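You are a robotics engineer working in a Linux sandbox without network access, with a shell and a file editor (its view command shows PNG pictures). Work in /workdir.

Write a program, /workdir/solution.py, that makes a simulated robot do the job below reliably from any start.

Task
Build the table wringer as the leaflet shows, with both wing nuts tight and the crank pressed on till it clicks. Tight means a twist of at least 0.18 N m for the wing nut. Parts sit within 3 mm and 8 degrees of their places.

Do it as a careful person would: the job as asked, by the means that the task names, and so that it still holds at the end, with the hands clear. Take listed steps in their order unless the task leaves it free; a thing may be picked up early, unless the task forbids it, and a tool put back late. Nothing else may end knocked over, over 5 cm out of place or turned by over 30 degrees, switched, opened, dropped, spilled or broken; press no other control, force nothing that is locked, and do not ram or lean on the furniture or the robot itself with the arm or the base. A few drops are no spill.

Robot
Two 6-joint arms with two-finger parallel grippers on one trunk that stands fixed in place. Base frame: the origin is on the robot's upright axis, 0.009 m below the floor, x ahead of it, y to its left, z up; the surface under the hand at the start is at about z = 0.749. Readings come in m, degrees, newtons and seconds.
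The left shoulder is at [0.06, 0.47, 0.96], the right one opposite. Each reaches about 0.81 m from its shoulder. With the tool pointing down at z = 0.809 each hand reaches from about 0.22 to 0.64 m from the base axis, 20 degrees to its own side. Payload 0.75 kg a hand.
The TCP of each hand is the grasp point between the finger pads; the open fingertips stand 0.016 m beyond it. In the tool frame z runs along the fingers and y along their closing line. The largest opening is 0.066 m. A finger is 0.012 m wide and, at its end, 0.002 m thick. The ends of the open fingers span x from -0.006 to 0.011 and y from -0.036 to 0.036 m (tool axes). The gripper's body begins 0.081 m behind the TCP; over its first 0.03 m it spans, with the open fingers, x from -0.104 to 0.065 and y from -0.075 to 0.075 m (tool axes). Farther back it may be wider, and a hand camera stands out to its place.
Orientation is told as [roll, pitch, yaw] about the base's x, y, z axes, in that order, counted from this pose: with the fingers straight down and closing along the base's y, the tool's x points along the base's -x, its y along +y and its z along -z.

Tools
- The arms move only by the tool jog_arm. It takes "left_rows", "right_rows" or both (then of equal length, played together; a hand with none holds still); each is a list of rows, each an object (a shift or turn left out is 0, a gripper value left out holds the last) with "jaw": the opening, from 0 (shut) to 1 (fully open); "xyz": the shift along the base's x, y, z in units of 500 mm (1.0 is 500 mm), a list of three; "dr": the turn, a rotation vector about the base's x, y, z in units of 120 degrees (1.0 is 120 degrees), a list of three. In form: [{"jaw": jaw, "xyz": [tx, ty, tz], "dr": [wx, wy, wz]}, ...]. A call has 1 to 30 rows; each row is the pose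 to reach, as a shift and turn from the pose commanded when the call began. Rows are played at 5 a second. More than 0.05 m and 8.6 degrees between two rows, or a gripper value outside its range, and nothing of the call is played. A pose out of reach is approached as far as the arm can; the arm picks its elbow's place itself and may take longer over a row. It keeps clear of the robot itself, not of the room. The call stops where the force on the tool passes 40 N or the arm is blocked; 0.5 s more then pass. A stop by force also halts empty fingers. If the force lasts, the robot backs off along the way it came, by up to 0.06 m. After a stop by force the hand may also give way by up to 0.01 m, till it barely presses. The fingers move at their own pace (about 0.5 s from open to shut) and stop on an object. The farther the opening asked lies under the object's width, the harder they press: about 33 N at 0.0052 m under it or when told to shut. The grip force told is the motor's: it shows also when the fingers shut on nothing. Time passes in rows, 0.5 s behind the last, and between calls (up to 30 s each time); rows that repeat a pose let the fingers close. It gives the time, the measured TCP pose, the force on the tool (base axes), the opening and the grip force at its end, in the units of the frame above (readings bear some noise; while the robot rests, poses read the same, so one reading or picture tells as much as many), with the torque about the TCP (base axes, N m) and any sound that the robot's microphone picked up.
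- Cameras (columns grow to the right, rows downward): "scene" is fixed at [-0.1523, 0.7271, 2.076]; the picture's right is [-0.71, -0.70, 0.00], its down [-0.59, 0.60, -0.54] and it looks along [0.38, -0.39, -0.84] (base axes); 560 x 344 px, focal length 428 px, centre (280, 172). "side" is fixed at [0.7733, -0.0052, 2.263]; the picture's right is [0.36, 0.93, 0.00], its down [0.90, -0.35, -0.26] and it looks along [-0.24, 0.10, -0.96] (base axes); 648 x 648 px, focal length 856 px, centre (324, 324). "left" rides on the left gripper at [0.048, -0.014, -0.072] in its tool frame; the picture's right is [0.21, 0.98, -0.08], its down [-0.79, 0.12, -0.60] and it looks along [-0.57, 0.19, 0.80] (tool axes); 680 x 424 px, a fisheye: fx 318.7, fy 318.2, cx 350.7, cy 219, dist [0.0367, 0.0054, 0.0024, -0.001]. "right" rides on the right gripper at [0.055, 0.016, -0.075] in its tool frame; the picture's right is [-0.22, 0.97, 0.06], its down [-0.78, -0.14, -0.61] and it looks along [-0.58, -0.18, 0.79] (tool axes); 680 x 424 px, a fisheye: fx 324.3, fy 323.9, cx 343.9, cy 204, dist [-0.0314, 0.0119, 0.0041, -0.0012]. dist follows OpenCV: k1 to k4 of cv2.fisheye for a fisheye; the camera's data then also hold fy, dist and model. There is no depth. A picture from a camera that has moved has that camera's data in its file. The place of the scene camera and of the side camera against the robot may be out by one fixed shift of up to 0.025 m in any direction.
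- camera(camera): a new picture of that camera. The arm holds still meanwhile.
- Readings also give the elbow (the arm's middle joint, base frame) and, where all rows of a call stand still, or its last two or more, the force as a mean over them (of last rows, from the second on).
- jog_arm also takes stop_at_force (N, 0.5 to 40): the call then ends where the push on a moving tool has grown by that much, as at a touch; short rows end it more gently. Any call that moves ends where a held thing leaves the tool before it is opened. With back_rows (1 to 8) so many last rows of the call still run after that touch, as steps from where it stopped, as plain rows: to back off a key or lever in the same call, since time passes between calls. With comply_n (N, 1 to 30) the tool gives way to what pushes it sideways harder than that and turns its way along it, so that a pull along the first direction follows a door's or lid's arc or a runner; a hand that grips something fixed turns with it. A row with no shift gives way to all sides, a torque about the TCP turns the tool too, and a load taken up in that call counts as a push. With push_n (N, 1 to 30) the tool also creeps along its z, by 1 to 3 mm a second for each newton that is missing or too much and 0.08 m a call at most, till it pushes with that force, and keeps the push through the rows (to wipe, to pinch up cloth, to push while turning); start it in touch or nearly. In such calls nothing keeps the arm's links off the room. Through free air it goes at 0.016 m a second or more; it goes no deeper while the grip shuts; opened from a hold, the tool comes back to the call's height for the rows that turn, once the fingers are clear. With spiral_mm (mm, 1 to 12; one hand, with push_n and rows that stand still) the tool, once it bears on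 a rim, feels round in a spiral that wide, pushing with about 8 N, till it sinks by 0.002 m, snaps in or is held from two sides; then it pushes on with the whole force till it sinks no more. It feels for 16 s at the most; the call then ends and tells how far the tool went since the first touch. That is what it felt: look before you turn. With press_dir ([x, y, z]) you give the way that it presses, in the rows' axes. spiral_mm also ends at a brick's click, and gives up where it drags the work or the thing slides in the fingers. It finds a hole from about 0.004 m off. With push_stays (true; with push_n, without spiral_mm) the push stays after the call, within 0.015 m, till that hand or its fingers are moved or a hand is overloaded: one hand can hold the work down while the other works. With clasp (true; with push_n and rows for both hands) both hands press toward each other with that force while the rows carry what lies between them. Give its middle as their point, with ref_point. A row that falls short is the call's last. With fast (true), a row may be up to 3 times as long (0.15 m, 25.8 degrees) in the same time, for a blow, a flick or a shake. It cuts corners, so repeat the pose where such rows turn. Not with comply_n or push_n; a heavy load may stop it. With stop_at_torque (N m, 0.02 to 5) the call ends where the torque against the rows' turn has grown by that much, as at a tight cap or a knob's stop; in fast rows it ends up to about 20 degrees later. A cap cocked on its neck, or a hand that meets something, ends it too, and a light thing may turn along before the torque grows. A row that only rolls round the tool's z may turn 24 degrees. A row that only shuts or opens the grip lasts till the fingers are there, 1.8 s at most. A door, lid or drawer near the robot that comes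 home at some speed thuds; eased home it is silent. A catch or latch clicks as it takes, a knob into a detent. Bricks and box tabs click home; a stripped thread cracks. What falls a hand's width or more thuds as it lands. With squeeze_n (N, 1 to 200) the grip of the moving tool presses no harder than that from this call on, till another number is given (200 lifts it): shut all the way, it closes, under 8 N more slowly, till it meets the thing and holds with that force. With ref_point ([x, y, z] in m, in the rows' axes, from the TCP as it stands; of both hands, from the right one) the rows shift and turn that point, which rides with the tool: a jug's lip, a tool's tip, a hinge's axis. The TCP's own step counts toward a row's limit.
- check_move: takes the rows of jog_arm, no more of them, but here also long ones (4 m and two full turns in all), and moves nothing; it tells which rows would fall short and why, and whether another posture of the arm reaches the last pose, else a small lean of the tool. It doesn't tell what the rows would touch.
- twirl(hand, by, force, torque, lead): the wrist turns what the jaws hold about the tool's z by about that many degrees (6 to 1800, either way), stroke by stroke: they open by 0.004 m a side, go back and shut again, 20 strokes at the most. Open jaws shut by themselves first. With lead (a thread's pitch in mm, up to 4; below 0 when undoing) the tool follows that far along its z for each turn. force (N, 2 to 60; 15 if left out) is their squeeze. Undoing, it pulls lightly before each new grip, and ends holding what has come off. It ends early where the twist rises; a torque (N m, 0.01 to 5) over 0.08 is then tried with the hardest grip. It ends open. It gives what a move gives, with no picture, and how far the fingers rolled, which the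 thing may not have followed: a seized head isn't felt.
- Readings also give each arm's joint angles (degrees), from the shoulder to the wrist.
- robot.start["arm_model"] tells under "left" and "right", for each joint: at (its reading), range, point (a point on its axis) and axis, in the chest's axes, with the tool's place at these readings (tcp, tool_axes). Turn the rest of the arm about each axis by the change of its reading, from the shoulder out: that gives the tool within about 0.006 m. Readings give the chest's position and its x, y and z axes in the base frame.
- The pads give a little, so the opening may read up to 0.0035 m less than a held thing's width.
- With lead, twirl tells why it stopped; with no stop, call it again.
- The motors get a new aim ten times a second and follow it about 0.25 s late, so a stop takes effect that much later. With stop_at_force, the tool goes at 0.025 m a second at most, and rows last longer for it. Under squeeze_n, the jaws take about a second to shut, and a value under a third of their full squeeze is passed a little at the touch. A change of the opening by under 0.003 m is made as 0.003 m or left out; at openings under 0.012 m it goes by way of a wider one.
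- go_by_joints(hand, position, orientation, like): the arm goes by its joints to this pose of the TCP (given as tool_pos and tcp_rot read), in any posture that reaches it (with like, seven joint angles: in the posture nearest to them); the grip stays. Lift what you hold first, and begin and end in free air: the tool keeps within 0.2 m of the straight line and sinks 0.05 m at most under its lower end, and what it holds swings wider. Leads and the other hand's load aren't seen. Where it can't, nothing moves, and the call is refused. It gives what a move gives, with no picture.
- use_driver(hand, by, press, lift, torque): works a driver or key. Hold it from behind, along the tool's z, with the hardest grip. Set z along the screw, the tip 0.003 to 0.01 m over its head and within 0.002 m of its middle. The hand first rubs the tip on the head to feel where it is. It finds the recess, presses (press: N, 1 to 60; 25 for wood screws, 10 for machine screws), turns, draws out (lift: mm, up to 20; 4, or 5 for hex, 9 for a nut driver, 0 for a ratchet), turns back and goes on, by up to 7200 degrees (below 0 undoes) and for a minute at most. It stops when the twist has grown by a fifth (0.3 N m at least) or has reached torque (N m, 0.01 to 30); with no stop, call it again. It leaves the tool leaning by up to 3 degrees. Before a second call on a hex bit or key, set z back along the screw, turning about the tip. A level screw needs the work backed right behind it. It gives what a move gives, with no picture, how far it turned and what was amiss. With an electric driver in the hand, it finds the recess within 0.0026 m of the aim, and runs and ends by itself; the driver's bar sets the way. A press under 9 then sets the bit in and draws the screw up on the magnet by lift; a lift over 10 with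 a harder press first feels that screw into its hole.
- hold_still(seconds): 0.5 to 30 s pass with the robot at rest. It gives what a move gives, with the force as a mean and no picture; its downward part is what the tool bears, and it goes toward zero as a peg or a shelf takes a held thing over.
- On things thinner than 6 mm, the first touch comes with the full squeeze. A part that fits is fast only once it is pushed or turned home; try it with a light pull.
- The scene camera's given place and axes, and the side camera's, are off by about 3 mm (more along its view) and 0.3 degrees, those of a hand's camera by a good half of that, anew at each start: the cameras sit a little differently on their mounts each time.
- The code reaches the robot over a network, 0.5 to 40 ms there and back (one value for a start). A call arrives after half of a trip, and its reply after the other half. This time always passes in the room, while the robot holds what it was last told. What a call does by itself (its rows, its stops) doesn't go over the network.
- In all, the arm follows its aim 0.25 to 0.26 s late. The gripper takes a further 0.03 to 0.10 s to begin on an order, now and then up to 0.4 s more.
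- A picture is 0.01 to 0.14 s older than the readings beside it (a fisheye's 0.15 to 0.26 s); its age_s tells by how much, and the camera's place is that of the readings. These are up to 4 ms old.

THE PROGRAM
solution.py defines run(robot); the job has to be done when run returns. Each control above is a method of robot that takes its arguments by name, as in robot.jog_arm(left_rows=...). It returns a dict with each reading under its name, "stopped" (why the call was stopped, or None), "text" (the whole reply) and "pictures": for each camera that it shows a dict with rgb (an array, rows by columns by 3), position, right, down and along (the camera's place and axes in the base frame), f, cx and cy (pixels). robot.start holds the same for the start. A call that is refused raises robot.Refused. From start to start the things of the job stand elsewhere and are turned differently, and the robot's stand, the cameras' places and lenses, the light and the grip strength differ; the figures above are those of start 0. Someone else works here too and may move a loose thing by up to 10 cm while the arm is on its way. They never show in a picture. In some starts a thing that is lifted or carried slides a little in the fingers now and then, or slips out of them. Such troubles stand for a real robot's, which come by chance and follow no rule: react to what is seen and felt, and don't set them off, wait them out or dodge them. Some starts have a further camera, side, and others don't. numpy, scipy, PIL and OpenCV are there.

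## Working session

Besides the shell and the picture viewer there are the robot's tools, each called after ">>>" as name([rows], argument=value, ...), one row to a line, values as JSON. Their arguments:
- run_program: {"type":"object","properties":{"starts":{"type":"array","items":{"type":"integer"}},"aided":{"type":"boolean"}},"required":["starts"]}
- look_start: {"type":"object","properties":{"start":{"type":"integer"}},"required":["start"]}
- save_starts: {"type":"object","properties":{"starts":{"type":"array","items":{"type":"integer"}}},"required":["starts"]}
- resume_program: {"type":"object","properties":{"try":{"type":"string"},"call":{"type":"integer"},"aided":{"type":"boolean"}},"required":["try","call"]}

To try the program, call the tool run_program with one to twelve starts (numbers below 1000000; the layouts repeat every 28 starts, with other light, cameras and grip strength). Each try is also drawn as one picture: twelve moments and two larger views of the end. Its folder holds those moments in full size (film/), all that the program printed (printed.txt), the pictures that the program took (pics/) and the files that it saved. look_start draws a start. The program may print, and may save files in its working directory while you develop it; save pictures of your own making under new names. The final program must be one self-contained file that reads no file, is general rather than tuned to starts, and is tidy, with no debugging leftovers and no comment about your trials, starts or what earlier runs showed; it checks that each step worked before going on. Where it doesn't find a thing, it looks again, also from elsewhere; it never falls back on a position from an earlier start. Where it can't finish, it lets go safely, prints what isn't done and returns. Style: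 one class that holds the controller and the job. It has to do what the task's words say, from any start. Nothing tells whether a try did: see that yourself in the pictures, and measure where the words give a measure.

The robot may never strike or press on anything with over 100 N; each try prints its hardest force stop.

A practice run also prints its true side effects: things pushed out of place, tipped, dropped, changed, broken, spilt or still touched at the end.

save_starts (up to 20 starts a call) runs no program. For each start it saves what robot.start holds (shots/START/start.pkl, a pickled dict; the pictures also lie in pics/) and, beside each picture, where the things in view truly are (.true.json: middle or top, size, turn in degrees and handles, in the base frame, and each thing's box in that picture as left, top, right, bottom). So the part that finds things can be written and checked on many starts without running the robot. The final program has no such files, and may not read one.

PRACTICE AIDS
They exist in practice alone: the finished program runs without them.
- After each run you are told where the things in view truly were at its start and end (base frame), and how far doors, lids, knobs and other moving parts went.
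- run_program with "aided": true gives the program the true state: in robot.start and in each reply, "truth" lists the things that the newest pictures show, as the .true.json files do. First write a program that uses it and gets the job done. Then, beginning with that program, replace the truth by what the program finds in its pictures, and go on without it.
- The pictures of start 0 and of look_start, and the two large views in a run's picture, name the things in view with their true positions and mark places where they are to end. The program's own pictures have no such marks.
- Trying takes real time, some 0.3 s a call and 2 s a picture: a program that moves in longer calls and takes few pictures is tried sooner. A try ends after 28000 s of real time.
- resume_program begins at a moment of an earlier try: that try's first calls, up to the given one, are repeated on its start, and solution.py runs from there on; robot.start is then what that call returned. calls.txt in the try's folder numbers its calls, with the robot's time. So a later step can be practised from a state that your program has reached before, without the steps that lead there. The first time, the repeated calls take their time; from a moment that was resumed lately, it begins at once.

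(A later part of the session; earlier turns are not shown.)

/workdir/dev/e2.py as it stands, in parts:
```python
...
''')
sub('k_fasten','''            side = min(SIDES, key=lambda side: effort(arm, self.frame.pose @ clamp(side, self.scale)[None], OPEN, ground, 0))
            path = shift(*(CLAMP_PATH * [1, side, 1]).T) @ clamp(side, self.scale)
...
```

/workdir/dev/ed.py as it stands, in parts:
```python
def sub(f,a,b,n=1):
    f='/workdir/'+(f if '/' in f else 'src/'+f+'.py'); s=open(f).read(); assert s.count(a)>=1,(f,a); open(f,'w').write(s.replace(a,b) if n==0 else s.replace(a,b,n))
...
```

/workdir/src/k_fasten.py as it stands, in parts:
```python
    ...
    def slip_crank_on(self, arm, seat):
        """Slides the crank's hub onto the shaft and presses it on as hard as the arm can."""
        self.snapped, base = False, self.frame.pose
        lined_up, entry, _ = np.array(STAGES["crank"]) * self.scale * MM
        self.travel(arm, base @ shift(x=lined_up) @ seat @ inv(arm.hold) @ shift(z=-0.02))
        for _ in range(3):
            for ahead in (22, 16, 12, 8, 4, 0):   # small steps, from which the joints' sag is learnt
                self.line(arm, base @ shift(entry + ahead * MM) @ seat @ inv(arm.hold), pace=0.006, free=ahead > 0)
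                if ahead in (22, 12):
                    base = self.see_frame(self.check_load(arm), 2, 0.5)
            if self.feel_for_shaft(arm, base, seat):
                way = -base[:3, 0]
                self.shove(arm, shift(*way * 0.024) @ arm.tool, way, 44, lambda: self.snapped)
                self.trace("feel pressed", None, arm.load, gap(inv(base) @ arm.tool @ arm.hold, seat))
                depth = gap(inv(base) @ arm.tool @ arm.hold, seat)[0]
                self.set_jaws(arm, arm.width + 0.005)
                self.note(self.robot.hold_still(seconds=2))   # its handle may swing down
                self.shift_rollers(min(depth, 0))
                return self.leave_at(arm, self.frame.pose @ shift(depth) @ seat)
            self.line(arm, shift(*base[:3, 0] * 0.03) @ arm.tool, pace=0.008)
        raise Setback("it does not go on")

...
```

```bash
cd /workdir && cat src/c_parts*; cat dev/rs dev/xr.py dev/xb.py dev/cr dev/sb
```

```text
# ---------------------------------------------------------------- the kit, in millimetres

PAINTS = ["none", "table", "green", "steel", "wood", "brass", "red", "cream", "grey", "white",
          "black", "mirror", "bore"]
SIDES = (1, -1)
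CHEEK, STUD = 135.0, 21.5   # the slotted cheeks along the frame's x, their studs along its y
POST_TOP, STUD_TOP, SLOT_FLOOR, HUB_END = 179.7, 206.0, 60.0, 186.5
WEIGHTS = {"cream roller": 5.3, "grey roller": 5.2, "bar": 4.4, "brass block": 1.7, "crank": 0.8}   # N


def frame_solids():
    solids = [box(-155, 155, -68, 68, 0, 7, "green")]
    for end in SIDES:
        x0, x1 = end * CHEEK - 10, end * CHEEK + 10
        solids += [box(end * 101.5, end * 104.5, -49.5, 49.5, 7, 13, "green"),
                   box(-101.5, 101.5, end * 46.5, end * 49.5, 7, 13, "green"),
                   prism([(-62, 7), (62, 7), (31, 40), (-31, 40)], 0, x0, x1, "green"),
                   box(x0, x1, -6.75, 6.75, 40, SLOT_FLOOR, "green"),
                   lathe((end * CHEEK, STUD, 0), 2,
                         [(POST_TOP, 3), (STUD_TOP - 1, 3), (STUD_TOP, 2)], "steel")]
        for s in SIDES:
            post = [(s * 6.75, 40), (s * 31, 40), (s * 31, 156), (s * 13, 156), (s * 6.75, 148)]
            solids += [prism(post, 0, x0, x1, "green"),
                       box(x0, x1, s * 13, s * 31, 156, POST_TOP, "green")]
    return solids


def pan_solids():
    def ring(x, y, c):
        half = [(x, y - c), (x - c, y), (c - x, y), (-x, y - c)]
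        return half + [(-a, -b) for a, b in half]
    outer, inner = ring(100, 45, 3.5), ring(97.5, 42.5, 2.5)
    walls = [prism([outer[i - 1], outer[i], inner[i], inner[i - 1]], 2, 0, 18, "white")
             for i in range(8)]
    return [prism(inner, 2, 0, 2, "white"), *walls]


def bearing_solids():
    ears = [box(a * 11.2, a * 15.7, b * 6, b * 17, 0, 20, "wood") for a in SIDES for b in SIDES]
    return [box(-15.7, 15.7, -6, 6, 0, 15.5, "wood"), *ears]


def roller_solids(paint, reach):
    return [lathe((0, 0, 0), 0, [(-110, 20), (110, 20)], paint),
            lathe((0, 0, 0), 0, [(-156, 5), (-110, 5)], "steel"),
            lathe((0, 0, 0), 0, [(110, 5), (reach, 5)], "steel")]


def block_solids():
    flanges = [box(s * 11.2, s * 15.7, -17, 17, 0, 34.5, "brass") for s in SIDES]
    return [box(-11, 11, -6, 6, 0, 34.5, "brass"), *flanges,
            lathe((0, 0, 0), 2, [(34.5, 3), (46, 3)], "brass")]


def tube(radius, bore, height, paint):
    return [lathe((0, 0, 0), 2, [(0, radius), (height, radius)], paint),
            lathe((0, 0, 0), 2, [(-0.05, bore), (height + 0.05, bore)], "bore")]


def bar_solids(z=0):
    solids = [box(-115, 115, -16, 16, z, z + 14, "green")]
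    for end in SIDES:
        solids += [box(end * 115, end * 155, -31, 31, z, z + 14, "green"),
                   lathe((end * CHEEK, STUD, z), 2, [(13, 4.25), (14.05, 4.25)], "black")]
    return solids


def nut_solids():
    wing = np.array([(6.3, 2.5), (11.7, 5), (18.3, 15.8), (18.1, 20), (13.5, 21.2), (6.3, 11.6)])
    return [*tube(7.65, 3.35, 12.2, "mirror"), *(prism(wing * (s, 1), 0, -1.8, 1.8, "mirror") for s in SIDES)]


def crank_solids():
    return [lathe((0, 0, 0), 2, [(0, 13), (28, 13)], "green"), box(0, 64, -8, 8, 23, 28, "green"),
            lathe((56, 0, 0), 2, [(28, 8), (48, 10.5), (68, 11), (88, 8)], "red")]


def rest_solids():
    solids = [box(-130, 130, -4.2, 4.2, 0, 3, "wood")]
    for end in SIDES:
        solids.append(box(end * 130, end * 141, -58, 58, 0, 20, "wood"))
        solids += [box(end * 130, end * 141, y - 2.5, y + 2.5, 20, 28, "wood")
                   for y in (-47.5, -25, 25, 47.5)]
    return solids


def leaflet_solids():
    return [prism([(-98, 0), (98, 0), (59, 272)], 0, -215, 215, "white")]


def finger_solids(opening, knuckles=False):
    """The two fingers in the tool's frame; they toe in, so they hold with their tips."""
    def section(side, z, x0, x1, y0, y1):
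        return [(x, side * (opening / 2 + y), z)
                for x, y in ((x0, y0), (x1, y0), (x1, y1), (x0, y1))]
    solids = [loft(section(s, 16, -2.6, 7.6, 0, 2), section(s, -30, -18.8, 16.8, 4.5, 22), "black")
              for s in SIDES]
    if knuckles:
        for s in SIDES:
            middle = section(s, -44, -25, 26, 3, 31)
            solids += [loft(section(s, -30, -19, 17, 4, 22), middle, "black"),
                       loft(middle, section(s, -80, -37, 30, 3, 38), "black")]
    return solids


TIP = shift(2.5 * MM, 0, 12 * MM)   # where the fingertips hold, in the tool's frame
DOWN = np.diag([-1.0, 1.0, -1.0, 1.0])
LEANS = (0, 15, -15, 30, -30, 42, -42)


def pinches(point, across, width, leans=LEANS, seating=45, cost=0.0, room=7):
    """Grips at a point, closing along the y of across, from either side and at several leans.

    Those that lean by no more than seating also serve to put the part into the wringer.
    """
    return [Record(point=np.array(point, float), width=width, room=room, seats=abs(lean) <= seating,
                   turn=across @ ry(lean) @ rz(side) @ DOWN, cost=cost)
            for lean in leans for side in (0, 180)]


def sized(grips, scale):
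    """Grips as tool poses in the part's axes, in metres."""
    return [Record(pose=shift(*grip.point * scale * MM) @ grip.turn @ inv(TIP), seats=grip.seats,
                   width=grip.width * scale * MM, cost=grip.cost,
                   opening=(grip.width * scale + 2 * grip.room) * MM) for grip in grips]


def grips_for(name):
    about = (*LEANS, 52, -52, 90, -90, 132, -132)
    if name == "frame":
        return [grip for s in SIDES for grip in pinches((CHEEK, s * 19, 128), rz(90), 20, room=9)]
    if name == "pan":
        return [*(grip for x in (-16, 0, 16)
                  for grip in pinches((x, 43.8, 12), SAME, 2.5, seating=15, cost=abs(x) / 50)),
                *pinches((98.8, 0, 9), rz(90), 2.5, seating=-1, cost=4)]
    if "roller" in name:
        return [grip for x in (-9, 0, 9)
                for grip in pinches((x, 0, -6), SAME, 40, LEANS, 15, abs(x) / 20)]
    if name == "bar":
        return [grip for x in (-25, 0, 25) for slant in (0, 13, -13)
                for grip in pinches((x, 0, 9 if slant else 7.5), rx(slant), 32, room=6,
                                    seating=20 - abs(x), cost=(abs(x) + abs(slant)) / 6)]
    if name == "bearing":
        return [*pinches((0, 0, 10), rz(90), 31, about, 15),
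                *pinches((13, 0, 10), SAME, 34, about, -1, 1.5)]
    if name == "brass block":
        return [*pinches((0, 0, 22), rz(90), 31, about, 30),
                *pinches((13, 0, 20), SAME, 34, about, -1, 2)]
    if name == "buffer":
        return pinches((0, 0, 9.7), SAME, 21, about[:11], 15)
    if name == "wing nut":
        return pinches((0, 0, 15), SAME, 36, (*LEANS, 52, -52, 65, -65, 80, -80, 95, -95, 115, -115,
                                              135, -135), 0, room=6)
    if name == "crank":
        hub = [(10, 0, (0, -20)), (8, 0, (15,)), (9, 15, (0, 20)), (7.5, 15, (27,)), (7, 15, (34,))]
        handle = [(62, roll, (0, 20, 35)) for roll in (0, 20, -20)]
        grips = [grip for s in SIDES
                 for x, width, cost, places in ((0, 26, 0, hub), (56, 21.7, 3, handle))
                 for z, roll, leans in places
                 for grip in pinches((x, 0, z), rz(-s * roll) @ rx(s * 90) @ rz(s * 90), width,
                                     leans, cost=cost, room=6)]
        for grip in grips:   # it goes on by its hub, with the hand leaning away from the wringer
            grip.seats = grip.point[0] == 0 and grip.turn[2, 2] < -0.4
        return grips
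    return []


def clamp_paths(scale):
    """From either side, the open tool's way astride the crank's cheek and hub.

    It ends with the inner fingertip on the shaft.
    """
    way = MM * np.array([(-2, -62, 28), (-2, -52, 22), (-2, -44, 16), (-2, -38, 12), (-2, -24, 9),
                         (0.5, -15, 6), (1, 2, 5), (0, 0, 0)])
    return np.array([shift(*(way * [1, side, 1] + np.array([CHEEK - 10, 0, 85.5]) * scale * MM).T)
                     @ rx(65 * side) @ ry(2) @ rz(-95 * side) @ DOWN
                     @ shift(2.6 * MM, side * OPEN / 2, -16 * MM) for side in SIDES])


def twins_of(name, period, scale):
    """The turns after which a thing looks and works the same."""
    twins = [rz(yaw) for yaw in range(0, 360, period)]
    if "roller" in name:
        twins = [twin @ rx(roll) for roll in (0, 14, -14, 28, -28) for twin in twins]
    if name == "buffer":
        twins += [shift(z=19.5 * MM * scale) @ rx(180) @ twin for twin in twins[::6]]
    return np.array(twins)


def make_kinds(scale):
    """The kinds of things at the kit's scale.

    A kind looks the same after a turn by its period about its z; it lies on the table in one of
    its lies, usually the first, with some wobble in height, roll and pitch. Its marks are the
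    solids that tell its two ends apart.
    """
    def kind(name, solids, count, period, turns=(SAME,), wobble=(1.5, 0.4, 0.4), raised=0, marks=()):
        small = max(norm(item.corners).max() for item in solids) < 60
        form, lies = shape(solids, scale, 1.5 if small else 4), []
        for turn in turns:
            corners = apply(turn, form.corners)
            middle = (corners.min(0) + corners.max(0)) / 2 * (not raised)
            lies.append(shift(*-middle[:2], raised * scale * MM - corners[:, 2].min()) @ turn)
        return name, Record(name=name, form=form, count=count, period=period, lies=lies,
                            wobble=wobble, small=small, grips=sized(grips_for(name), scale),
                            twins=twins_of(name, period, scale), weight=WEIGHTS.get(name, 0) * scale ** 3,
                            marks=shape(marks, scale, 1.5) if marks else None)

    frame, bar = frame_solids(), bar_solids()
    return dict([
        kind("frame", frame, 1, 360, marks=[item for item in frame if item.paint == "steel"]),
        kind("leaflet", leaflet_solids(), 1, 360, wobble=(2, 2, 0.5)),
        kind("bar", bar, 1, 360, marks=[item for item in bar if item.paint == "black"]),
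        kind("grey roller", roller_solids("grey", 156), 1, 180, wobble=(3, 0.01, 1), raised=5),
        kind("pan", pan_solids(), 1, 180),
        kind("cream roller", roller_solids("cream", 180), 1, 360, wobble=(3, 0.01, 1), raised=5,
             marks=[lathe((0, 0, 0), 0, [(160, 5), (180, 5)], "steel")]),
        kind("rest", rest_solids(), 1, 180),
        kind("crank", crank_solids(), 1, 360, (rx(92), rx(-92)), (1.5, 2, 2)),
        kind("buffer", tube(11, 4.3, 19.5, "red"), 2, 30, (SAME, ry(90))),
        kind("brass block", block_solids(), 2, 180, (SAME, rx(90), ry(90))),
        kind("bearing", bearing_solids(), 2, 180, (SAME, rx(90), ry(90), rx(180))),
        kind("wing nut", nut_solids(), 2, 180, (ry(95), SAME), (1.5, 8, 3)),
    ])

#!/bin/bash
# dev/rs STEPS TOW run/ck ... : builds a resuming solution
cd /workdir; s=$1; t=$2; shift 2; L=""; for a in "$@"; do f=$(ls runs/${a%%/*}/ck_${a##*/}_*.pkl | head -1); L="$L'/workdir/$f',"; echo $f; done
echo "RESUME=[$L]; STEPS=$s; TOW=$t" > /tmp/rs.py; dev/mk dev/harness.py /tmp/rs.py dev/xr.py
def main(J):
    steps=[(n,e) for n in STAGES for e in SIDES[:J.kinds[n].count] if not any(t.seated and t.end==e for t in J.named(n))][:STEPS]
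    if not J.named('pan')[0].seated and not getattr(J,'studied',0) and TOW: J.persist(J.draw_frame_near); J.persist(J.study_frame)
    for n,e in steps: J.trace('step',None,None,(n,0,n,e)); J.persist(J.fit_part,n,e)
    log('DONE'); J.park()
def main(J):
    J.build()
#!/bin/bash
grep -v "frame frame\|lying\|seated\|load \|grasp" /workdir/runs/$1/out.txt | sed 's/  */ /g' | sed -E 's/(\[ ?[-0-9.]+ [-0-9.]+ [-0-9.]+)[^]]*\]/\1]/; s/yz \[[^]]*\] //' | cut -c1-110
#!/bin/bash
# setbacks only, repeated ones merged
for d in /workdir/runs/$1*; do echo "== ${d##*/}"; grep -E "checkpoint|SETBACK|STOP|TEXT|Error|line [0-9]+, in|Stopped|built" $d/out.txt | sed -E 's/ +/ /g; s/^ ?([0-9]+) [0-9]+ == checkpoint (\S+).*/\1 <\2>/; s/^ ?([0-9]+) [0-9]+ SETBACK/\1/; s/^ ?([0-9]+) [0-9]+ STOP.*hand\): (.{25}).*/\1 STOP \2/; s/^ ?([0-9]+) [0-9]+ TEXT heard:/\1/; s/\. Not done.*//' | awk '{k=$0; sub(/^[0-9]+ /,"",k); if(k==p){c++}else{if(c)printf "(+%d)",c; c=0; printf "; %s",substr($0,1,140)}; p=k}END{print ""}' | sed -E 's/(; [0-9]+ <[a-z0-9-]+>)+(; [0-9]+ <[a-z0-9-]+>)/\2/g'; done
```

```bash
cd /workdir/dev && cat ed.py && python - <<'E'
from ed import *
sub('k_fasten','way, 44, lambda','way, 10, lambda')
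sub('k_fasten','and presses it on as hard as the arm can.','as far as it goes before the rollers give way.')
E
./rs 3 1 043_start0/cran1 043_start35/cran1 043_start15/wing1 043_start37/plac 043_start33/wing1 043_start7/buff1 043_start28/buff-1 043_start10/crea1 043_start15/crea1; cat harness.py
```

```text
def sub(f,a,b,n=1):
    f='/workdir/'+(f if '/' in f else 'src/'+f+'.py'); s=open(f).read(); assert s.count(a)>=1,(f,a); open(f,'w').write(s.replace(a,b) if n==0 else s.replace(a,b,n))
def redef(f,name,new):
    import re
    f='/workdir/'+(f if '/' in f else 'src/'+f+'.py'); s=open(f).read()
    m=re.search(r'^( *)def %s\(.*?(?=\n+\1(?:def |class |# ---|[A-Za-z])|\Z)'%name,s,re.S|re.M); assert m,name
    open(f,'w').write(s[:m.start()]+new.strip('\n')+(s[m.end():] or '\n'))
runs/043_start0/ck_cran1_785.pkl
runs/043_start35/ck_cran1_855.pkl
runs/043_start15/ck_wing1_573.pkl
runs/043_start37/ck_plac_70.pkl
runs/043_start33/ck_wing1_536.pkl
runs/043_start7/ck_buff1_400.pkl
runs/043_start28/ck_buff-1_400.pkl
runs/043_start10/ck_crea1_284.pkl
runs/043_start15/ck_crea1_289.pkl

import sys,pickle,traceback,os,copy
np.set_printoptions(suppress=True,linewidth=220,precision=1)
class Spy:
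    def __init__(s,r): s.r=r; s.n=0; s.start=r.start; s.Refused=r.Refused; s.truth={}; s.last=r.start; s.seen=[]; s.t=r.start.get('time_s',0); s.keep(r.start)
    def keep(s,o):
        if o.get('truth'): s.now=o['truth']; s.seen.append((s.n,o['truth']))
    def __getattr__(s,name):
        f=getattr(s.r,name)
        def g(**k):
            s.n+=1; o=f(**k); s.keep(o); s.last=o; s.t=o.get('time_s',s.t)
            if o.get('stopped'): log('  STOP',name,o['stopped'])
            for l in o.get('text','').split('\n'):
                if any(w in l for w in('sound','hear','click','thud','crack','microph')) or (name=='twirl' or 'push_n' in k) and not l.startswith(('left_','right_','chest','time')): log('  TEXT',l)
            return o
        return g
def log(*a): print('%4d %4.0f'%(SPY.n,SPY.t),*a,flush=True)
def six(g): return (np.asarray(g)*[1e3,1e3,1e3,57.3,57.3,57.3]).round(1)
def state(J): return {k:v for k,v in J.__dict__.items() if k not in('robot','reply')}
def checkpoint(J,name):
    pickle.dump(state(J),open('ck_%s_%d.pkl'%(name,SPY.n),'wb')); log('== checkpoint',name,'cpu %.0f'%time.process_time())
def raw(v): return Record(hand=v.hand,lens=v.lens,joints=v.joints,rgb=v.rgb,width=v.width,n=getattr(v,'n',0))
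VIEWS=[]
_snap=WringerJob.snap
def snap(J,arm):
    v=_snap(J,arm); v.n=SPY.n; r=raw(v); r.rgb=None; r.things=[(t.kind.name,t.pose) for t in J.things]; r.hold=getattr(arm,'hold',None) if arm.load else None; r.load=arm.load and arm.load.kind.name; r.bias=arm.bias; VIEWS.append(r); return v
WringerJob.snap=snap
def trace(J,what,view,thing,x):
    if what=='step': checkpoint(J,x[0].split()[0][:4]+(str(x[-1]) if len(x)>2 else '')); return
    if what=='setback': log('SETBACK',x); return
    n=thing.kind.name[:5]
    if what=='width': return
    if what=='leg':
        T=thing.pose@x.twin@x.grip.pose; log('LEG',n,x.arm.name,'cost %.1f'%x.cost,'at',middle(thing)*1e3,'tilt %.0f'%angle(T[:3,2],[0,0,-1]),'odd' if not x.grip.width else 'seat' if x.stop is None else x.stop[:3,3]*1e3); return
    if view is None: log(' ',what,n,six(x),true_rel(J,thing) if what=='SEAT' else crank_rel(J) if what[:4] in('feel','prod','clam') else ''); return
    a=J.arms[view.hand]; old=a.tool@a.hold if what=='load' else thing.pose; new=nearest_twin(thing.kind,x.pose,old); B=inv(a.tool@TIP)
    log(' ',what,n,'s%.0f w%.0f n%d'%(x.score*100,x.weakest*100,x.count),six(gap(B@new@inv(old)@inv(B),SAME) if what=='load' else gap(new,old)),'dw %.1f'%((a.width-a.grip.width)*1e3) if what=='load' else '')
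    z=2; im=cv2.resize((255*(view.rgb[...,::-1]/255.)**.8).astype(np.uint8),None,fx=z,fy=z,interpolation=cv2.INTER_CUBIC) if getattr(view,'im',None) is None else view.im; view.im=im
    for p in edges_in(view,thing.kind.form,x.pose,J.bodies(thing),2.5).pixels: cv2.circle(im,tuple(np.round((p+.5)*z-.5).astype(int).tolist()),1,(255,255,0) if what=='frame' else (255,0,255),-1)
    cv2.imwrite('v%04d.jpg'%view.n,im,[1,80])
WringerJob.trace=trace
_follow=WringerJob.follow; MOVES=open('moves.txt','w')
def follow(J,arm,path,*a,**k):
    q=arm.joints; r=_follow(J,arm,path,*a,**k); T=biased(arm.name,arm.bias,path[-1]); B=inv(rz(path[-1][0]))
    print(SPY.n,sys._getframe(1).f_code.co_name,sys._getframe(2).f_code.co_name,len(path),'dq',path[-1]-q,'eq',arm.joints-path[-1],'err',six(gap(B@arm.tool,B@T)),'sag',arm.sag,'q',arm.joints,'lag',(arm.joints-postures(arm.name,arm.command))*10,arm.name,k.get('free',True),file=MOVES,flush=True); return r
WringerJob.follow=follow
TN={'frame':'frame','leaflet':'leaflet','bar':'top bar','pan':'drip','grey roller':'grey top','cream roller':'cream','rest':'rest','crank':'crank','buffer':'buffer','brass block':'brass','wing nut':'nut','bearing':'bearing'}
def true_rel(J,t):
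    T=[o for _,x in SPY.seen for o in x]
    if not T: return ''
    f=[o for o in T if 'frame' in o['name']][-1]; F=shift(*f['centre'][:2],f['foot_top_z'][0])@rz(heading(J.frame.pose[:3,0])); S=seat_of(t.kind.name,t.end,J.scale); c=apply(S,t.kind.form.centre)
    O=[o for o in SPY.now if TN[t.kind.name] in o['name']]
    if not O: return 'unseen'
    o=min(O,key=lambda o:norm(apply(inv(F),np.array(o['centre']))-c)); return '%s tilt %s yaw %s z %s'%((apply(inv(F),np.array(o['centre']))-c)*1e3,o['tilt'],o['yaw'],o['foot_top_z'])
def crank_rel(J):
    T=[o for _,x in SPY.seen for o in x]
    if not T: return ''
    L=lambda n:[o for o in T if n in o['name']][-1]; f=L('frame'); F=inv(shift(*f['centre'][:2],f['foot_top_z'][0])@rz(heading(J.frame.pose[:3,0]))); P=lambda n:apply(F,np.array(L(n)['centre']))*1e3; k=J.scale
    c=P('crank'); r=P('cream')[0]-12*k
    return 'T eng %.1f yz %s tilt %d cream %.1f grey %.1f'%(180*k+r-c[0]+44*k,c[1:]-[0,80.5*k],L('crank')['tilt'],r,P('grey top')[0])
def run(robot):
    global SPY
    sys.stdout=open('out.txt','w'); SPY=Spy(robot)
    if 'RESUME' in globals():
        J=WringerJob.__new__(WringerJob); J.robot=SPY; r=robot.start if 'left_tool_pos' in robot.start else SPY.hold_still(seconds=0.5)
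        C=[(f,pickle.load(open(f,'rb'))) for f in RESUME]
        f,c=min(C,key=lambda c:sum(norm(c[1]['arms'][h].joints-postures(h,read_tool(r,h))) for h in HANDS)); J.__dict__.update(c); J.note(r); SPY.n+=int(f[:-4].split('_')[-1]); log('resumed',f)
        if hasattr(J,'kinds'):
            J.kinds=make_kinds(J.scale)
            for t in J.things:
                if t.kind.name in STAGES or t is J.frame: t.kind=J.kinds[t.kind.name]; t.grudges=0
        if 'fixup' in globals(): fixup(J)
    else: J=WringerJob(SPY)
    try: main(J)
    except Exception: traceback.print_exc(file=sys.stdout)
    finally:
        checkpoint(J,'end'); pickle.dump((VIEWS,SPY.seen),open('views.pkl','wb')); sys.stdout.flush()
```

```bash
cd /workdir && cat src/f_plan.py
```

```text
# ---------------------------------------------------------------- room on the table

CELL, MAP_CORNER, MAP_SIZE = 2.5 * MM, np.array([-0.1, -1.0]), np.array([460, 880])
MARGINS = np.array([1.5, 4, 7, 12, 20, 32]) * MM


def level(pose, height):
    """The pose with the same place and heading that stands upright at a height."""
    return shift(*pose[:2, 3], height) @ rz(heading(pose[:3, 0]))


def grid(step, height):
    x, y = np.mgrid[0.17:0.9:step, -0.85:1.1:step]
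    return np.dstack([x, y, np.full_like(x, height)])


def middle(thing):
    return apply(thing.pose, thing.kind.form.centre)


def corners_of(thing):
    return apply(thing.pose, thing.kind.form.corners)


def berth(points, corners):
    """How far, seen from above, points lie outside the hull of some corners."""
    sides = ConvexHull(corners[:, :2]).equations
    return (points[..., :2] @ sides[:, :2].T + sides[:, 2]).max(-1)


def sketch(form, count=60):
    """A few points spread over a shape's edges."""
    points = np.vstack([form.corners, form.points, form.rims[:, :3] - form.rims[:, 6:7] * [0, 0, 1]
                        * np.abs(form.rims[:, 3:4])])
    chosen, far = [], norm(points - form.centre)
    while len(chosen) < count and far.max() > 0.011:
        chosen.append(points[far.argmax()])
        far = np.minimum(far if len(chosen) > 1 else np.inf, norm(points - chosen[-1]))
    return np.array(chosen)


def cells_of(points):
    return np.clip((points[..., :2] - MAP_CORNER) / CELL + 0.5, 0, MAP_SIZE - 1).astype(np.int32)


def relief(bodies, table):
    """Heights of the table, the robot's stand and the bodies, widened by each of the margins."""
    x, y = MAP_CORNER[:, None, None] + CELL * np.mgrid[:MAP_SIZE[0], :MAP_SIZE[1]]
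    heights = np.where((x < 0.18) & (np.abs(y) < 0.64), 0.85, table).astype(np.float32)
    heights[np.hypot(x - 0.06, np.abs(y) - 0.47) < 0.085] = 1.0
    for form, pose in bodies:
        cells = cells_of(apply(pose, form.corners))
        area = tuple(slice(a, b + 1) for a, b in zip(cells.min(0), cells.max(0)))
        eye = apply(pose, form.centre) + [0, 0, 60]
        beams = unit(np.dstack([x[area], y[area], 0 * x[area] + table]).reshape(-1, 3) - eye)
        top = eye[2] + cast(form, apply(inv(pose), eye), beams @ pose[:3, :3])[0] * beams[:, 2]
        top = np.where(top > table, np.maximum(top, table + 6 * MM), table)
        heights[area] = np.maximum(heights[area], top.reshape(x[area].shape))
    discs = [np.uint8(np.hypot(*np.mgrid[-13:14, -13:14]) <= m / CELL + 0.5) for m in MARGINS]
    return Record(table=table, tops=np.dstack([cv2.dilate(heights, disc) for disc in discs])
                  .reshape(-1, len(MARGINS)))


def headroom(ground, points):
    """For each set of points and each margin, the least height above the relief."""
    cells = cells_of(points)
    tops = ground.tops[cells[..., 0] * MAP_SIZE[1] + cells[..., 1]]
    return (points[..., 2:].astype(np.float32) - tops).min(-2)


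def finger_points(opening):
    sections = [(16, -2.6, 7.6, 0, 2), (8, -5.4, 9.2, 1, 5.5), (0, -8.2, 10.8, 1.5, 9),
                (-12, -12.5, 13.2, 3, 14), (-30, -19, 17, 4, 22), (-44, -25, 26, 3, 31),
                (-62, -31, 28, 3, 35)]
    return np.array([(x, side * (opening / MM / 2 + y), z) for z, x0, x1, y0, y1 in sections
                     for side in SIDES for x, y in ((x0, y0), (x0, y1), (x1, y0), (x1, y1),
                                                    ((x0 + x1) / 2, y1))]) * MM


def palm_points():
    across = np.interp(np.linspace(-108, 72, 9), [-108, -45, 45, 72], [32, 77, 77, 36])
    points = [(x, y, -60) for x in (32, 51, 70) for y in (-34, -12, 12, 34)]
    for x, half in zip(np.linspace(-108, 72, 9), across):
        points += [(x, y, -78) for y in np.linspace(-half, half, round(half / 11) + 1)]
        points += [(x, side * half, z) for side in SIDES for z in (-112, -145)]
    return np.array(points) * MM


def prod_poses():
    """Poses in which a corner of the shut fingertips pushes on a shaft's end, clear of the cheek.

    The end lies at the origin and faces along x.
    """
    tools = np.array([rz(way) @ rx(lean) @ rz(roll) @ DOWN for way in range(-10, 191, 10)
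                      for lean in (40, 50, 60, 70) for roll in range(-180, 1, 30)])
    tips = apply_each(tools, MM * np.array([(x, y, 16) for x in (-2.6, 7.6) for y in (-1.5, 1.5)]))
    corners = tips[np.arange(len(tips)), tips[..., 0].argmin(1)]
    tools = shift(*-(corners + (tips.mean(1) - corners) * [0, 0.25, 0.25]).T) @ tools
    for points, face, width in ((finger_points(0), -0.005, 0.042), (PALM, 0.012, 0.052)):
        x, y, _ = apply_each(tools, points).T
        tools = tools[((x > face) | (np.abs(y) > width)).all(0)]
    return tools


PALM = palm_points()
PRODS = prod_poses()


def arm_points(tools, joints):
    """Points on the gripper's body and under the forearm."""
    waist, slope = np.radians(joints[..., 0]), np.radians(joints[..., 1] + joints[..., 2])
    along = np.stack([np.cos(waist) * np.sin(slope), np.sin(waist) * np.sin(slope), np.cos(slope)], -1)
    aside = np.stack([-np.sin(waist), np.cos(waist), 0 * waist], -1)
    axes = np.stack([along, aside, np.cross(aside, along)], -2)
    forearm = np.array([(-back, y, 0.04) for back in np.arange(0, 0.23, 0.028) for y in (-0.03, 0, 0.03)])
    wrist = apply_each(tools, np.array([[0, 0, -HAND]]))
    return np.concatenate([apply_each(tools, PALM), wrist + forearm @ axes], -2)


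def effort(arm, tools, opening, ground, rise=0.04, weight=0):
    """How awkward it is for an arm to bring its tool to each pose; infinite where it cannot."""
    joints = solve(arm, tools)
    room = np.minimum(leeway(joints), leeway(solve(arm, shift(z=rise) @ tools)) + 2)
    cost = np.where(room > 0, 4 * np.exp(-np.maximum(room, 0) / 6) + 2 * (1 + tools[..., 2, 2]), np.inf)
    cost += np.maximum(np.abs(joints[..., 3]) - 105, 0) / 5 + np.maximum(26 - joints[..., 4], 0) / 3
    if weight:
        spare = payload(joints) - weight
        cost += np.where(spare > -0.3, 40 * np.exp(-3 * np.maximum(spare, -0.3)), np.inf)
    can = np.isfinite(cost)
    fingers = headroom(ground, apply_each(tools[can], finger_points(opening))) > -1.5 * MM
    cost[can] += np.array([np.inf, 3, 1, 0.3, 0, 0, 0])[fingers.sum(-1)]
    can = np.isfinite(cost)
    body = headroom(ground, arm_points(tools[can], joints[can])) > MARGINS * 0.7
    cost[can] += np.array([np.inf, 8, 3, 1.2, 0.4, 0, 0])[body.sum(-1)]
    return cost


def grip_efforts(arms, kind, poses, ground, rise=0.04):
    """Efforts by arm, grip, pose and twin for holding a thing at some poses."""
    twins = np.reshape(poses, (-1, 1, 4, 4)) @ kind.twins
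    return np.array([[effort(arm, twins @ grip.pose, grip.opening, ground, rise, kind.weight) + grip.cost
                      + slant_cost(kind, twins @ grip.pose) for grip in kind.grips] for arm in arms])


def slant_cost(kind, tools):
    """The fingers close level, unless they hold something round."""
    round_thing = "roller" in kind.name or kind.name == "crank"
    return np.where(round_thing | (np.abs(tools[..., 2, 1]) < 0.25), 0, np.inf)


def relay(arms, thing, stops, final, ground, later, must_stop):
    """The first leg of the easiest way to get a thing into a grip from which it can be seated.

    final holds the effort of seating by arm and grip; on the way the thing may be put down at
    any of the stops, for another grip or the other arm.
    """
    here = grip_efforts(arms, thing.kind, thing.pose, ground)[:, :, 0] + thing.grudges
    onward = final + (np.inf if must_stop else 0)
    if (here.min(-1) + onward).min() > 9:
        there = grip_efforts(arms, thing.kind, stops.poses, later)
        holding, least = final, there.min(-1)
        for _ in range(4):
            lying_there = (least + holding[..., None]).min((0, 1))[stops.settles]
            through = least + lying_there + stops.costs + 5
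            holding = np.minimum(final, through.min(-1, initial=np.inf))
        onward = np.minimum(onward, through.min(-1, initial=np.inf))
    total = here + onward[..., None]
    a, g, t = np.unravel_index(total.argmin(), total.shape)
    if np.isinf(total.min()):
        raise Setback("no grip is within reach")
    leg = Record(arm=arms[a], grip=thing.kind.grips[g], twin=thing.kind.twins[t], choice=(a, g),
                 stop=None, lifts=True, cost=total.min())
    if must_stop or onward[a, g] < final[a, g]:
        i = through[a, g].argmin()
        twin = thing.kind.twins[there[a, g, i].argmin()]
        leg.stop, leg.settled = stops.poses[i] @ twin, stops.poses[stops.settles[i]]
    return leg


def odd_pinch(arms, thing, ground):
    """The easiest way to pinch a small thing about its middle, whichever way it is turned."""
    points, best = apply(thing.pose, sketch(thing.kind.form)), Record(cost=np.inf)
    boss = {"wing nut": (0, 0, 0.007), "crank": (0, 0, 0.013)}.get(thing.kind.name)
    centre = apply(thing.pose, boss or thing.kind.form.centre)
    points = points[norm(points - centre) < 0.036]
    for yaw in range(0, 360, 15):
        extent = apply(rz(-yaw), points - centre)[:, 1]
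        opening = min(np.ptp(extent) + 0.009, OPEN)
        tools = (shift(*centre) @ rz(yaw) @ shift(y=(extent.min() + extent.max()) / 2)
                 @ ry(np.arange(-50, 51, 10)) @ DOWN @ inv(TIP))
        for arm in arms:
            costs = effort(arm, tools, opening, ground, 0.02) + 30 * opening
            if costs.min() < best.cost:
                grip = Record(pose=inv(thing.pose) @ tools[costs.argmin()], width=None, opening=opening)
                best = Record(arm=arm, grip=grip, twin=SAME, stop=None, lifts=True, cost=costs.min())
    if np.isinf(best.cost):
        raise Setback("no hand can get at it")
    return best


def bar_slide(arms, bar, ground, plot):
    """A way to slide the bar by a corner of its head to where it can be lifted by its middle."""
    scale, centre, legs = bar.kind.form.high[0] / 155, middle(bar), []
    steps = [np.append(rz(way)[:3, 0] * length, [0, 0, turn]) for way in range(0, 360, 30)
             for length in (0.05, 0.1, 0.15) for turn in (0, 0.5, -0.5)]
    paths = np.array([[moved(bar.pose, t * step) for t in (0.2, 0.4, 0.6, 0.8, 1)] for step in steps])
    points = apply_each(paths, sketch(bar.kind.form) * [1, 1, 0])
    stops = paths[(headroom(ground, points)[..., 1] > -0.005).all(1) & within(points, plot, 0).all((1, 2)), -1]
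    onward = np.minimum(grip_efforts(arms, bar.kind, stops, ground).min((0, 1, 3)), 100 * stops[:, 0, 3])
    lugs = [grip for x in SIDES for y in SIDES for grip in pinches((x * CHEEK, y * 26, 7.5), rz(90), 40)]
    for arm, grip in ((arm, grip) for grip in sized(lugs, scale / MM) for arm in arms):
        costs = effort(arm, np.vstack([[bar.pose], stops]) @ grip.pose, grip.opening, ground, 0.01)
        legs += [Record(arm=arm, grip=grip, twin=SAME, stop=stop, lifts=False, cost=cost)
                 for stop, cost in zip(stops, costs[0] + costs[1:] + onward) if np.isfinite(cost)]
    if not legs:
        raise Setback("no hand can get at it")
    return min(legs, key=lambda leg: leg.cost + 5 * norm(leg.stop[:3, 3] - centre))


def free_stops(kind, ground, plot, lies=1, count=500):
    """Poses on the bare table in which a thing may be put down, most of them between the arms."""
    dice = np.random.default_rng(0)
    x, y, yaw, luck = dice.uniform([0.2, -0.5, 0, 0], [0.75, 1, 360, 1], (60 * count, 4)).T
    nearer, farther = (np.hypot(x - 0.06, np.abs(y) + side * 0.47) for side in (-1, 1))
    keep = (nearer < 0.66) & ((farther < 0.7) | (luck < (0.12 if kind.small else 1)))
    places = shift(x[keep], y[keep], ground.table) @ rz(yaw[keep])
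    lies = [(lie, 0) for lie in kind.lies[:lies + (kind.name in ("crank", "wing nut"))]]
    if "roller" in kind.name:
        lies = [(shift(z=kind.form.high[2]), 4)]
    points = np.vstack([apply(lie, sketch(kind.form)) for lie, _ in lies]) * [1, 1, 0]
    points = apply_each(places, np.vstack([points, points[:24] * [1, 0.2, 0]]))
    free = (headroom(ground, points) > -2 * MM).sum(1) * within(points, plot, 0.04 * kind.small).all(1)
    chosen = np.flatnonzero(free >= 4 + kind.small)[:count * 2 // len(kind.twins) // len(lies)]
    settles = list(range(len(lies)))
    if kind.name == "wing nut":
        for lean in (10, -10, 18, -18):
            lies.append((shift(z=abs(lean) * 0.125 * MM) @ ry(lean), (lean / 12) ** 2))
            settles.append(1)
    return Record(poses=np.vstack([places[chosen] @ lie for lie, _ in lies]),
                  costs=np.concatenate([(6 - free[chosen]) * 0.7 + cost for _, cost in lies]),
                  settles=np.concatenate([np.arange(len(chosen)) + i * len(chosen) for i in settles]))


def raised(arm, joints, height):
    """The posture with the tool that much higher, drawn in as far as the arm's reach demands."""
    if not height:
        return joints
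    pose = shift(z=height) @ forward(arm.name, joints)
    wrist = pose[:3, 3] - HAND * pose[:3, 2] - SHOULDER[arm.name]
    most = np.sqrt(max(0.598 ** 2 - wrist[2] ** 2, 0.01))
    pose[:2, 3] -= unit(wrist[:2]) * max(0, norm(wrist[:2]) - most)
    return np.clip(postures(arm.name, pose), JOINT_LOW, JOINT_HIGH)


def safest_route(arm, goal, carried, ground):
    """Postures from the arm's aim to the goal that keep the hand and its load off the relief."""
    heights, best = (0, 0.04, 0.1, 0.17, 0.26), (np.inf, None)
    ups, downs = ([raised(arm, joints, height) for height in heights
                   if not height or forward(arm.name, joints)[2, 3] + height < ground.table + 0.42]
                  for joints in (arm.aim, goal))

    def leg(a, b):
        path = np.linspace(a, b, 2 + int(norm((b - a) * [1, 1, 0.6, 0.4, 0.4, 0.3]) / 1.5))
        tools = biased(arm.name, arm.bias, path)
        points = np.concatenate([apply_each(tools, carried), arm_points(tools, path)], 1)
        risk = np.array([400, 60, 25, 10, 4, 2, 1])[(headroom(ground, points) > MARGINS).sum(1)]
        return (risk[1:] + risk[:-1]) @ norm(np.diff(points, axis=0)).max(1), list(path[1:])

    climbs, descents = ([leg(a, b) for a, b in zip(ups, ups[1:])],
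                        [leg(b, a) for a, b in zip(downs, downs[1:])])
    for i, j in np.ndindex(len(ups), len(downs)):
        legs = [*climbs[:i], leg(ups[i], downs[j]), *descents[:j][::-1]]
        cost = sum(cost for cost, _ in legs)
        if cost < best[0]:
            best = cost, [arm.aim, *(joints for _, path in legs for joints in path)]
    return np.array(best[1])


def seat_of(name, end, scale):
    """Where a part belongs, in the frame's axes; end tells which cheek it goes to."""
    x, y, z = {"pan": (0, 0, 7), "bearing": (CHEEK, 0, SLOT_FLOOR), "cream roller": (0, 0, 80.5),
               "grey roller": (0, 0, 120.5), "brass block": (CHEEK, 0, 125.5),
               "buffer": (CHEEK, 0, 160), "bar": (0, 0, POST_TOP),
               "wing nut": (CHEEK, STUD, POST_TOP + 14), "crank": (158.5, 0, 80.5)}[name]
    return shift(*np.array([x * end, y, z]) * scale * MM) @ ry(90 * (name == "crank"))


def turns_at_seat(name):
    """The turns about its own z that a part is free to have at its seat."""
    return rz(np.arange(0, 360, 15)) if name in ("wing nut", "crank") else SAME[None]


def short_of(name, seat, distance):
    """The pose in which a part has that far left to go to its seat, in the frame's axes."""
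    return (shift(x=distance) if name == "crank" else shift(z=distance)) @ seat


def misfit(name, pose, place):
    """The gap from a place to a part's pose in the frame's axes, but for the turn that is free."""
    if name in ("pan", "bearing", "brass block", "bar"):
        return gap(pose, place)
    axis = 0 if "roller" in name else 2
    return np.append((pose - place)[:3, 3], np.cross(place[:3, axis], pose[:3, axis]))


def sits(kind, error):
    if kind.name == "pan":   # anywhere in its pocket, but not with an edge on the rim
        highest = error[2] + np.abs(error[3:5]) @ kind.form.high[1::-1]
        return norm(error[:2]) < 3.2 * MM and highest < 3.5 * MM
    return norm(error[:3]) < 2.6 * MM and norm(error[3:]) < np.radians(6)
STAGES = {"pan": (14, 6, 0), "bearing": (127, 119.7, 62), "cream roller": (112, 92, 0),
          "grey roller": (72, 52, 0), "brass block": (61, 54.2, 0), "buffer": (26, 11.5, 0),
          "bar": (33, 26.3, 0), "wing nut": (19, 12.3, 0), "crank": (45.5, 21.5, 5)}
```

>>> resume_program(try="043_start0", call=785, aided=true)

```text
start 0: the program ran to its end; ended at 1397 s after 152 calls; force stops 0; side effects: none; picture: runs/051_start0/film.png
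truly, at the start (base frame, m): green wringer frame middle [0.581, 0.189, 0.851], turned 168.0 degrees; white drip pan middle [0.541, 0.429, 0.758], turned 36.0 degrees; wooden bearing block middle [0.248, -0.233, 0.759], turned 80.0 degrees; wooden bearing block middle [0.466, -0.202, 0.759], turned 179.0 degrees; brass pressure block middle [0.308, -0.094, 0.772], turned -63.0 degrees; brass pressure block middle [0.36, -0.154, 0.772], turned 34.0 degrees; red rubber buffer middle [0.314, 0.35, 0.758], turned 101.0 degrees; red rubber buffer middle [0.427, -0.075, 0.758], turned 125.0 degrees; cream drive roller middle [0.346, 0.115, 0.775], turned -11.0 degrees; grey top roller middle [0.275, 0.13, 0.775], turned 178.0 degrees; green top bar middle [0.425, 0.601, 0.756], turned 13.0 degrees; wing nut middle [0.33, -0.216, 0.756], turned -71.0 degrees; wing nut middle [0.413, 0.302, 0.756], turned 124.0 degrees; green wringer crank middle [0.591, -0.187, 0.762], turned -12.0 degrees; wooden roller rest middle [0.312, 0.128, 0.763], turned -92.0 degrees
truly, at the end (base frame, m): green wringer frame middle [0.445, 0.377, 0.851], turned 137.0 degrees; white drip pan middle [0.445, 0.378, 0.766], turned 137.0 degrees; wooden bearing block middle [0.348, 0.469, 0.818], turned -43.0 degrees; wooden bearing block middle [0.543, 0.284, 0.818], turned -43.0 degrees; brass pressure block middle [0.543, 0.284, 0.894], turned 137.0 degrees; brass pressure block middle [0.348, 0.469, 0.894], turned 137.0 degrees; red rubber buffer middle [0.347, 0.468, 0.917], turned -102.0 degrees; cream drive roller middle [0.441, 0.379, 0.83], turned -133.0 degrees; grey top roller middle [0.449, 0.374, 0.869], turned -133.0 degrees; green top bar middle [0.444, 0.378, 0.935], turned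 137.0 degrees; wing nut middle [0.528, 0.269, 0.952], turned -49.0 degrees; wing nut middle [0.333, 0.454, 0.952], turned -165.0 degrees; green wringer crank middle [0.306, 0.512, 0.803], turned 46.0 degrees; wooden roller rest middle [0.308, 0.129, 0.763], turned -93.0 degrees; masking tape middle [0.808, 0.642, 0.762], turned -71.0 degrees
```

```bash
cd /workdir; dev/cr 051_start0 | tail -60
```

```text
 839 1250 prod F10.5 r8/9 frame [19.8 -0.3 0.] T eng 16.0 tilt 95 cream -3.4 grey -0.7
 840 1251 prod F12.3 r11/12 frame [19.1 0.1 -0.1] T eng 16.7 tilt 95 cream -3.4 grey -2.1
 841 1253 feel pressed crank [ 2.4 1.4 1.] T eng 16.0 tilt 95 cream -4.1 grey -2.1
 853 1272 SETBACK it is not seen at its seat
 859 1280 LEG crank left cost 14.0 at [317.7 544.8 761.6] tilt 28 [186.9 755.6 762.1]
 872 1298 down crank [-0.8 -0.6 0.6] 
 874 1300 LEG crank left cost 2.5 at [234.2 735.6 760.6] tilt 32 seat
 892 1326 feel 0.5 d1.0 crank [20.6 -0.9 0.3] T eng -2.5 tilt 92 cream -4.1 grey -2.1
 893 1328 feel 0.5 d0.9 crank [17.7 1.2 0.5] T eng -0.5 tilt 92 cream -4.1 grey -2.1
 894 1330 feel 0.5 d0.7 crank [16.5 -1.2 0.6] T eng 1.0 tilt 92 cream -4.1 grey -2.1
 895 1331 feel 1.2 d0.9 crank [16.2 -1. 0.5] T eng 1.7 tilt 92 cream -4.1 grey -2.1
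 896 1333 feel 1.9 d0.9 crank [15.8 -0.4 1.3] T eng 1.7 tilt 92 cream -4.1 grey -2.1
 897 1335 feel 2.6 d1.1 crank [15.4 -0.5 -0.8] T eng 2.4 tilt 92 cream -4.1 grey -2.1
 898 1336 feel 0.5 d1.2 crank [13.6 1.6 1.2] T eng 3.1 tilt 92 cream -4.8 grey -2.1
 899 1338 feel 0.5 d1.2 crank [ 9.8 0.7 1.] T eng 8.1 tilt 93 cream -4.8 grey -2.1
 900 1340 feel 0.5 d1.2 crank [ 7.6 1.3 1.3] T eng 10.2 tilt 92 cream -4.8 grey -2.1
 901 1341 prod F2.5 r1/4 frame [22.9 -0.4 -0.2] T eng 10.9 tilt 92 cream -4.8 grey -2.1
 902 1342 prod F3.9 r2/5 frame [22.2 -0.4 0.3] T eng 11.6 tilt 92 cream -4.8 grey -2.1
 903 1343 prod F5.6 r2/3 frame [19.3 -0.3 0.1] T eng 13.7 tilt 92 cream -4.8 grey -2.1
 904 1344 prod F5.2 r2/4 frame [15.1 -0.5 0.2] T eng 18.7 tilt 92 cream -4.8 grey -2.1
 905 1346 prod F3.4 r4/5 frame [14.8 -0.3 -0.2] T eng 18.7 tilt 92 cream -4.8 grey -2.1
 906 1347 prod F5.5 r5/5 frame [13.7 -0.2 -0.3] T eng 19.4 tilt 91 cream -4.8 grey -2.1
 907 1348 prod F7.0 r7/7 frame [12.6 -0.2 -0.3] T eng 20.1 tilt 90 cream -4.8 grey -2.1
 908 1349 prod F8.3 r10/10 frame [12.2 -0.4 -0.2] T eng 20.1 tilt 90 cream -4.8 grey -2.1
 909 1350 prod F10.4 r11/12 frame [12. -0.7 -0.1] T eng 20.8 tilt 90 cream -4.8 grey -2.1
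 910 1352 feel pressed crank [-4.3 0.3 0.7] T eng 20.1 tilt 90 cream -5.5 grey -2.1
 916 1359 SEAT crank [ 0.2 0.6 0.2] [-1. -1.3 -3.1] tilt 96 yaw 10.0 z [0.753, 0.845]
 922 1370 clamp at crank [-0.2 1.2 6.5] T eng 17.6 tilt 96 cream -5.5 grey -2.1
 924 1378 TEXT heard: snap
 924 1378 clamp shut 55.5 crank [-6.9 2.8 -0.1] T eng 21.9 tilt 90 cream -7.6 grey -5.0
 931 1389 SEAT cream [-5.6 0.3 -1.1] [-7.6 1.3 1. ] tilt 90 yaw -133.0 z [0.807, 0.853]
 933 1391 SEAT cream [-8.3 0.1 0.1] [-7.6 1.3 1. ] tilt 90 yaw -133.0 z [0.807, 0.853]
 935 1392 SEAT grey [-4.6 -0.3 1.] [-5. -0.6 0.3] tilt 90 yaw -133.0 z [0.846, 0.892]
 937 1396 SEAT grey [-4.2 -1.2 0.5] [-5. -0.6 0.3] tilt 90 yaw -133.0 z [0.846, 0.892]
Traceback (most recent call last):
 File "solution.py", line 2636, in run
 try: main(J)
 ~~~~^^^
 File "solution.py", line 2644, in main
 for n,e in steps: J.trace('step',None,None,(n,0,n,e)); J.persist(J.fit_part,n,e)
 ~~~~~~~~~^^^^^^^^^^^^^^^^
 File "solution.py", line 2491, in persist
 if step(*args):
 ~~~~^^^^^^^
 File "solution.py", line 2535, in fit_part
 File "solution.py", line 2425, in press_crank
 self.persist(self.centre_rollers, tries=24)
 ~~~~~~~~~~~~^^^^^^^^^^^^^^^^^^^^^^^^^^^^^^^
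 File "solution.py", line 2491, in persist
 if step(*args):
 ~~~~^^^^^^^
 File "solution.py", line 2459, in centre_rollers
 self.prod(end, x + abs(offs[upper]), x + end * left, 80.5 + 40 * upper)
 ~~~~~~~~~^^^^^^^^^^^^^^^^^^^^^^^^^^^^^^^^^^^^^^^^^^^^^^^^^^^^^^^^^^^^^^
 File "solution.py", line 2469, in prod
 ground = self.surroundings(*self.named("crank") * (height > 100))
 ~~~~~~~~~~~~~~~~~~~~^~~~~~~~~~~~~~~~
TypeError: can't multiply sequence by non-int of type 'numpy.bool'
 937 1396 == checkpoint end cpu 20
```

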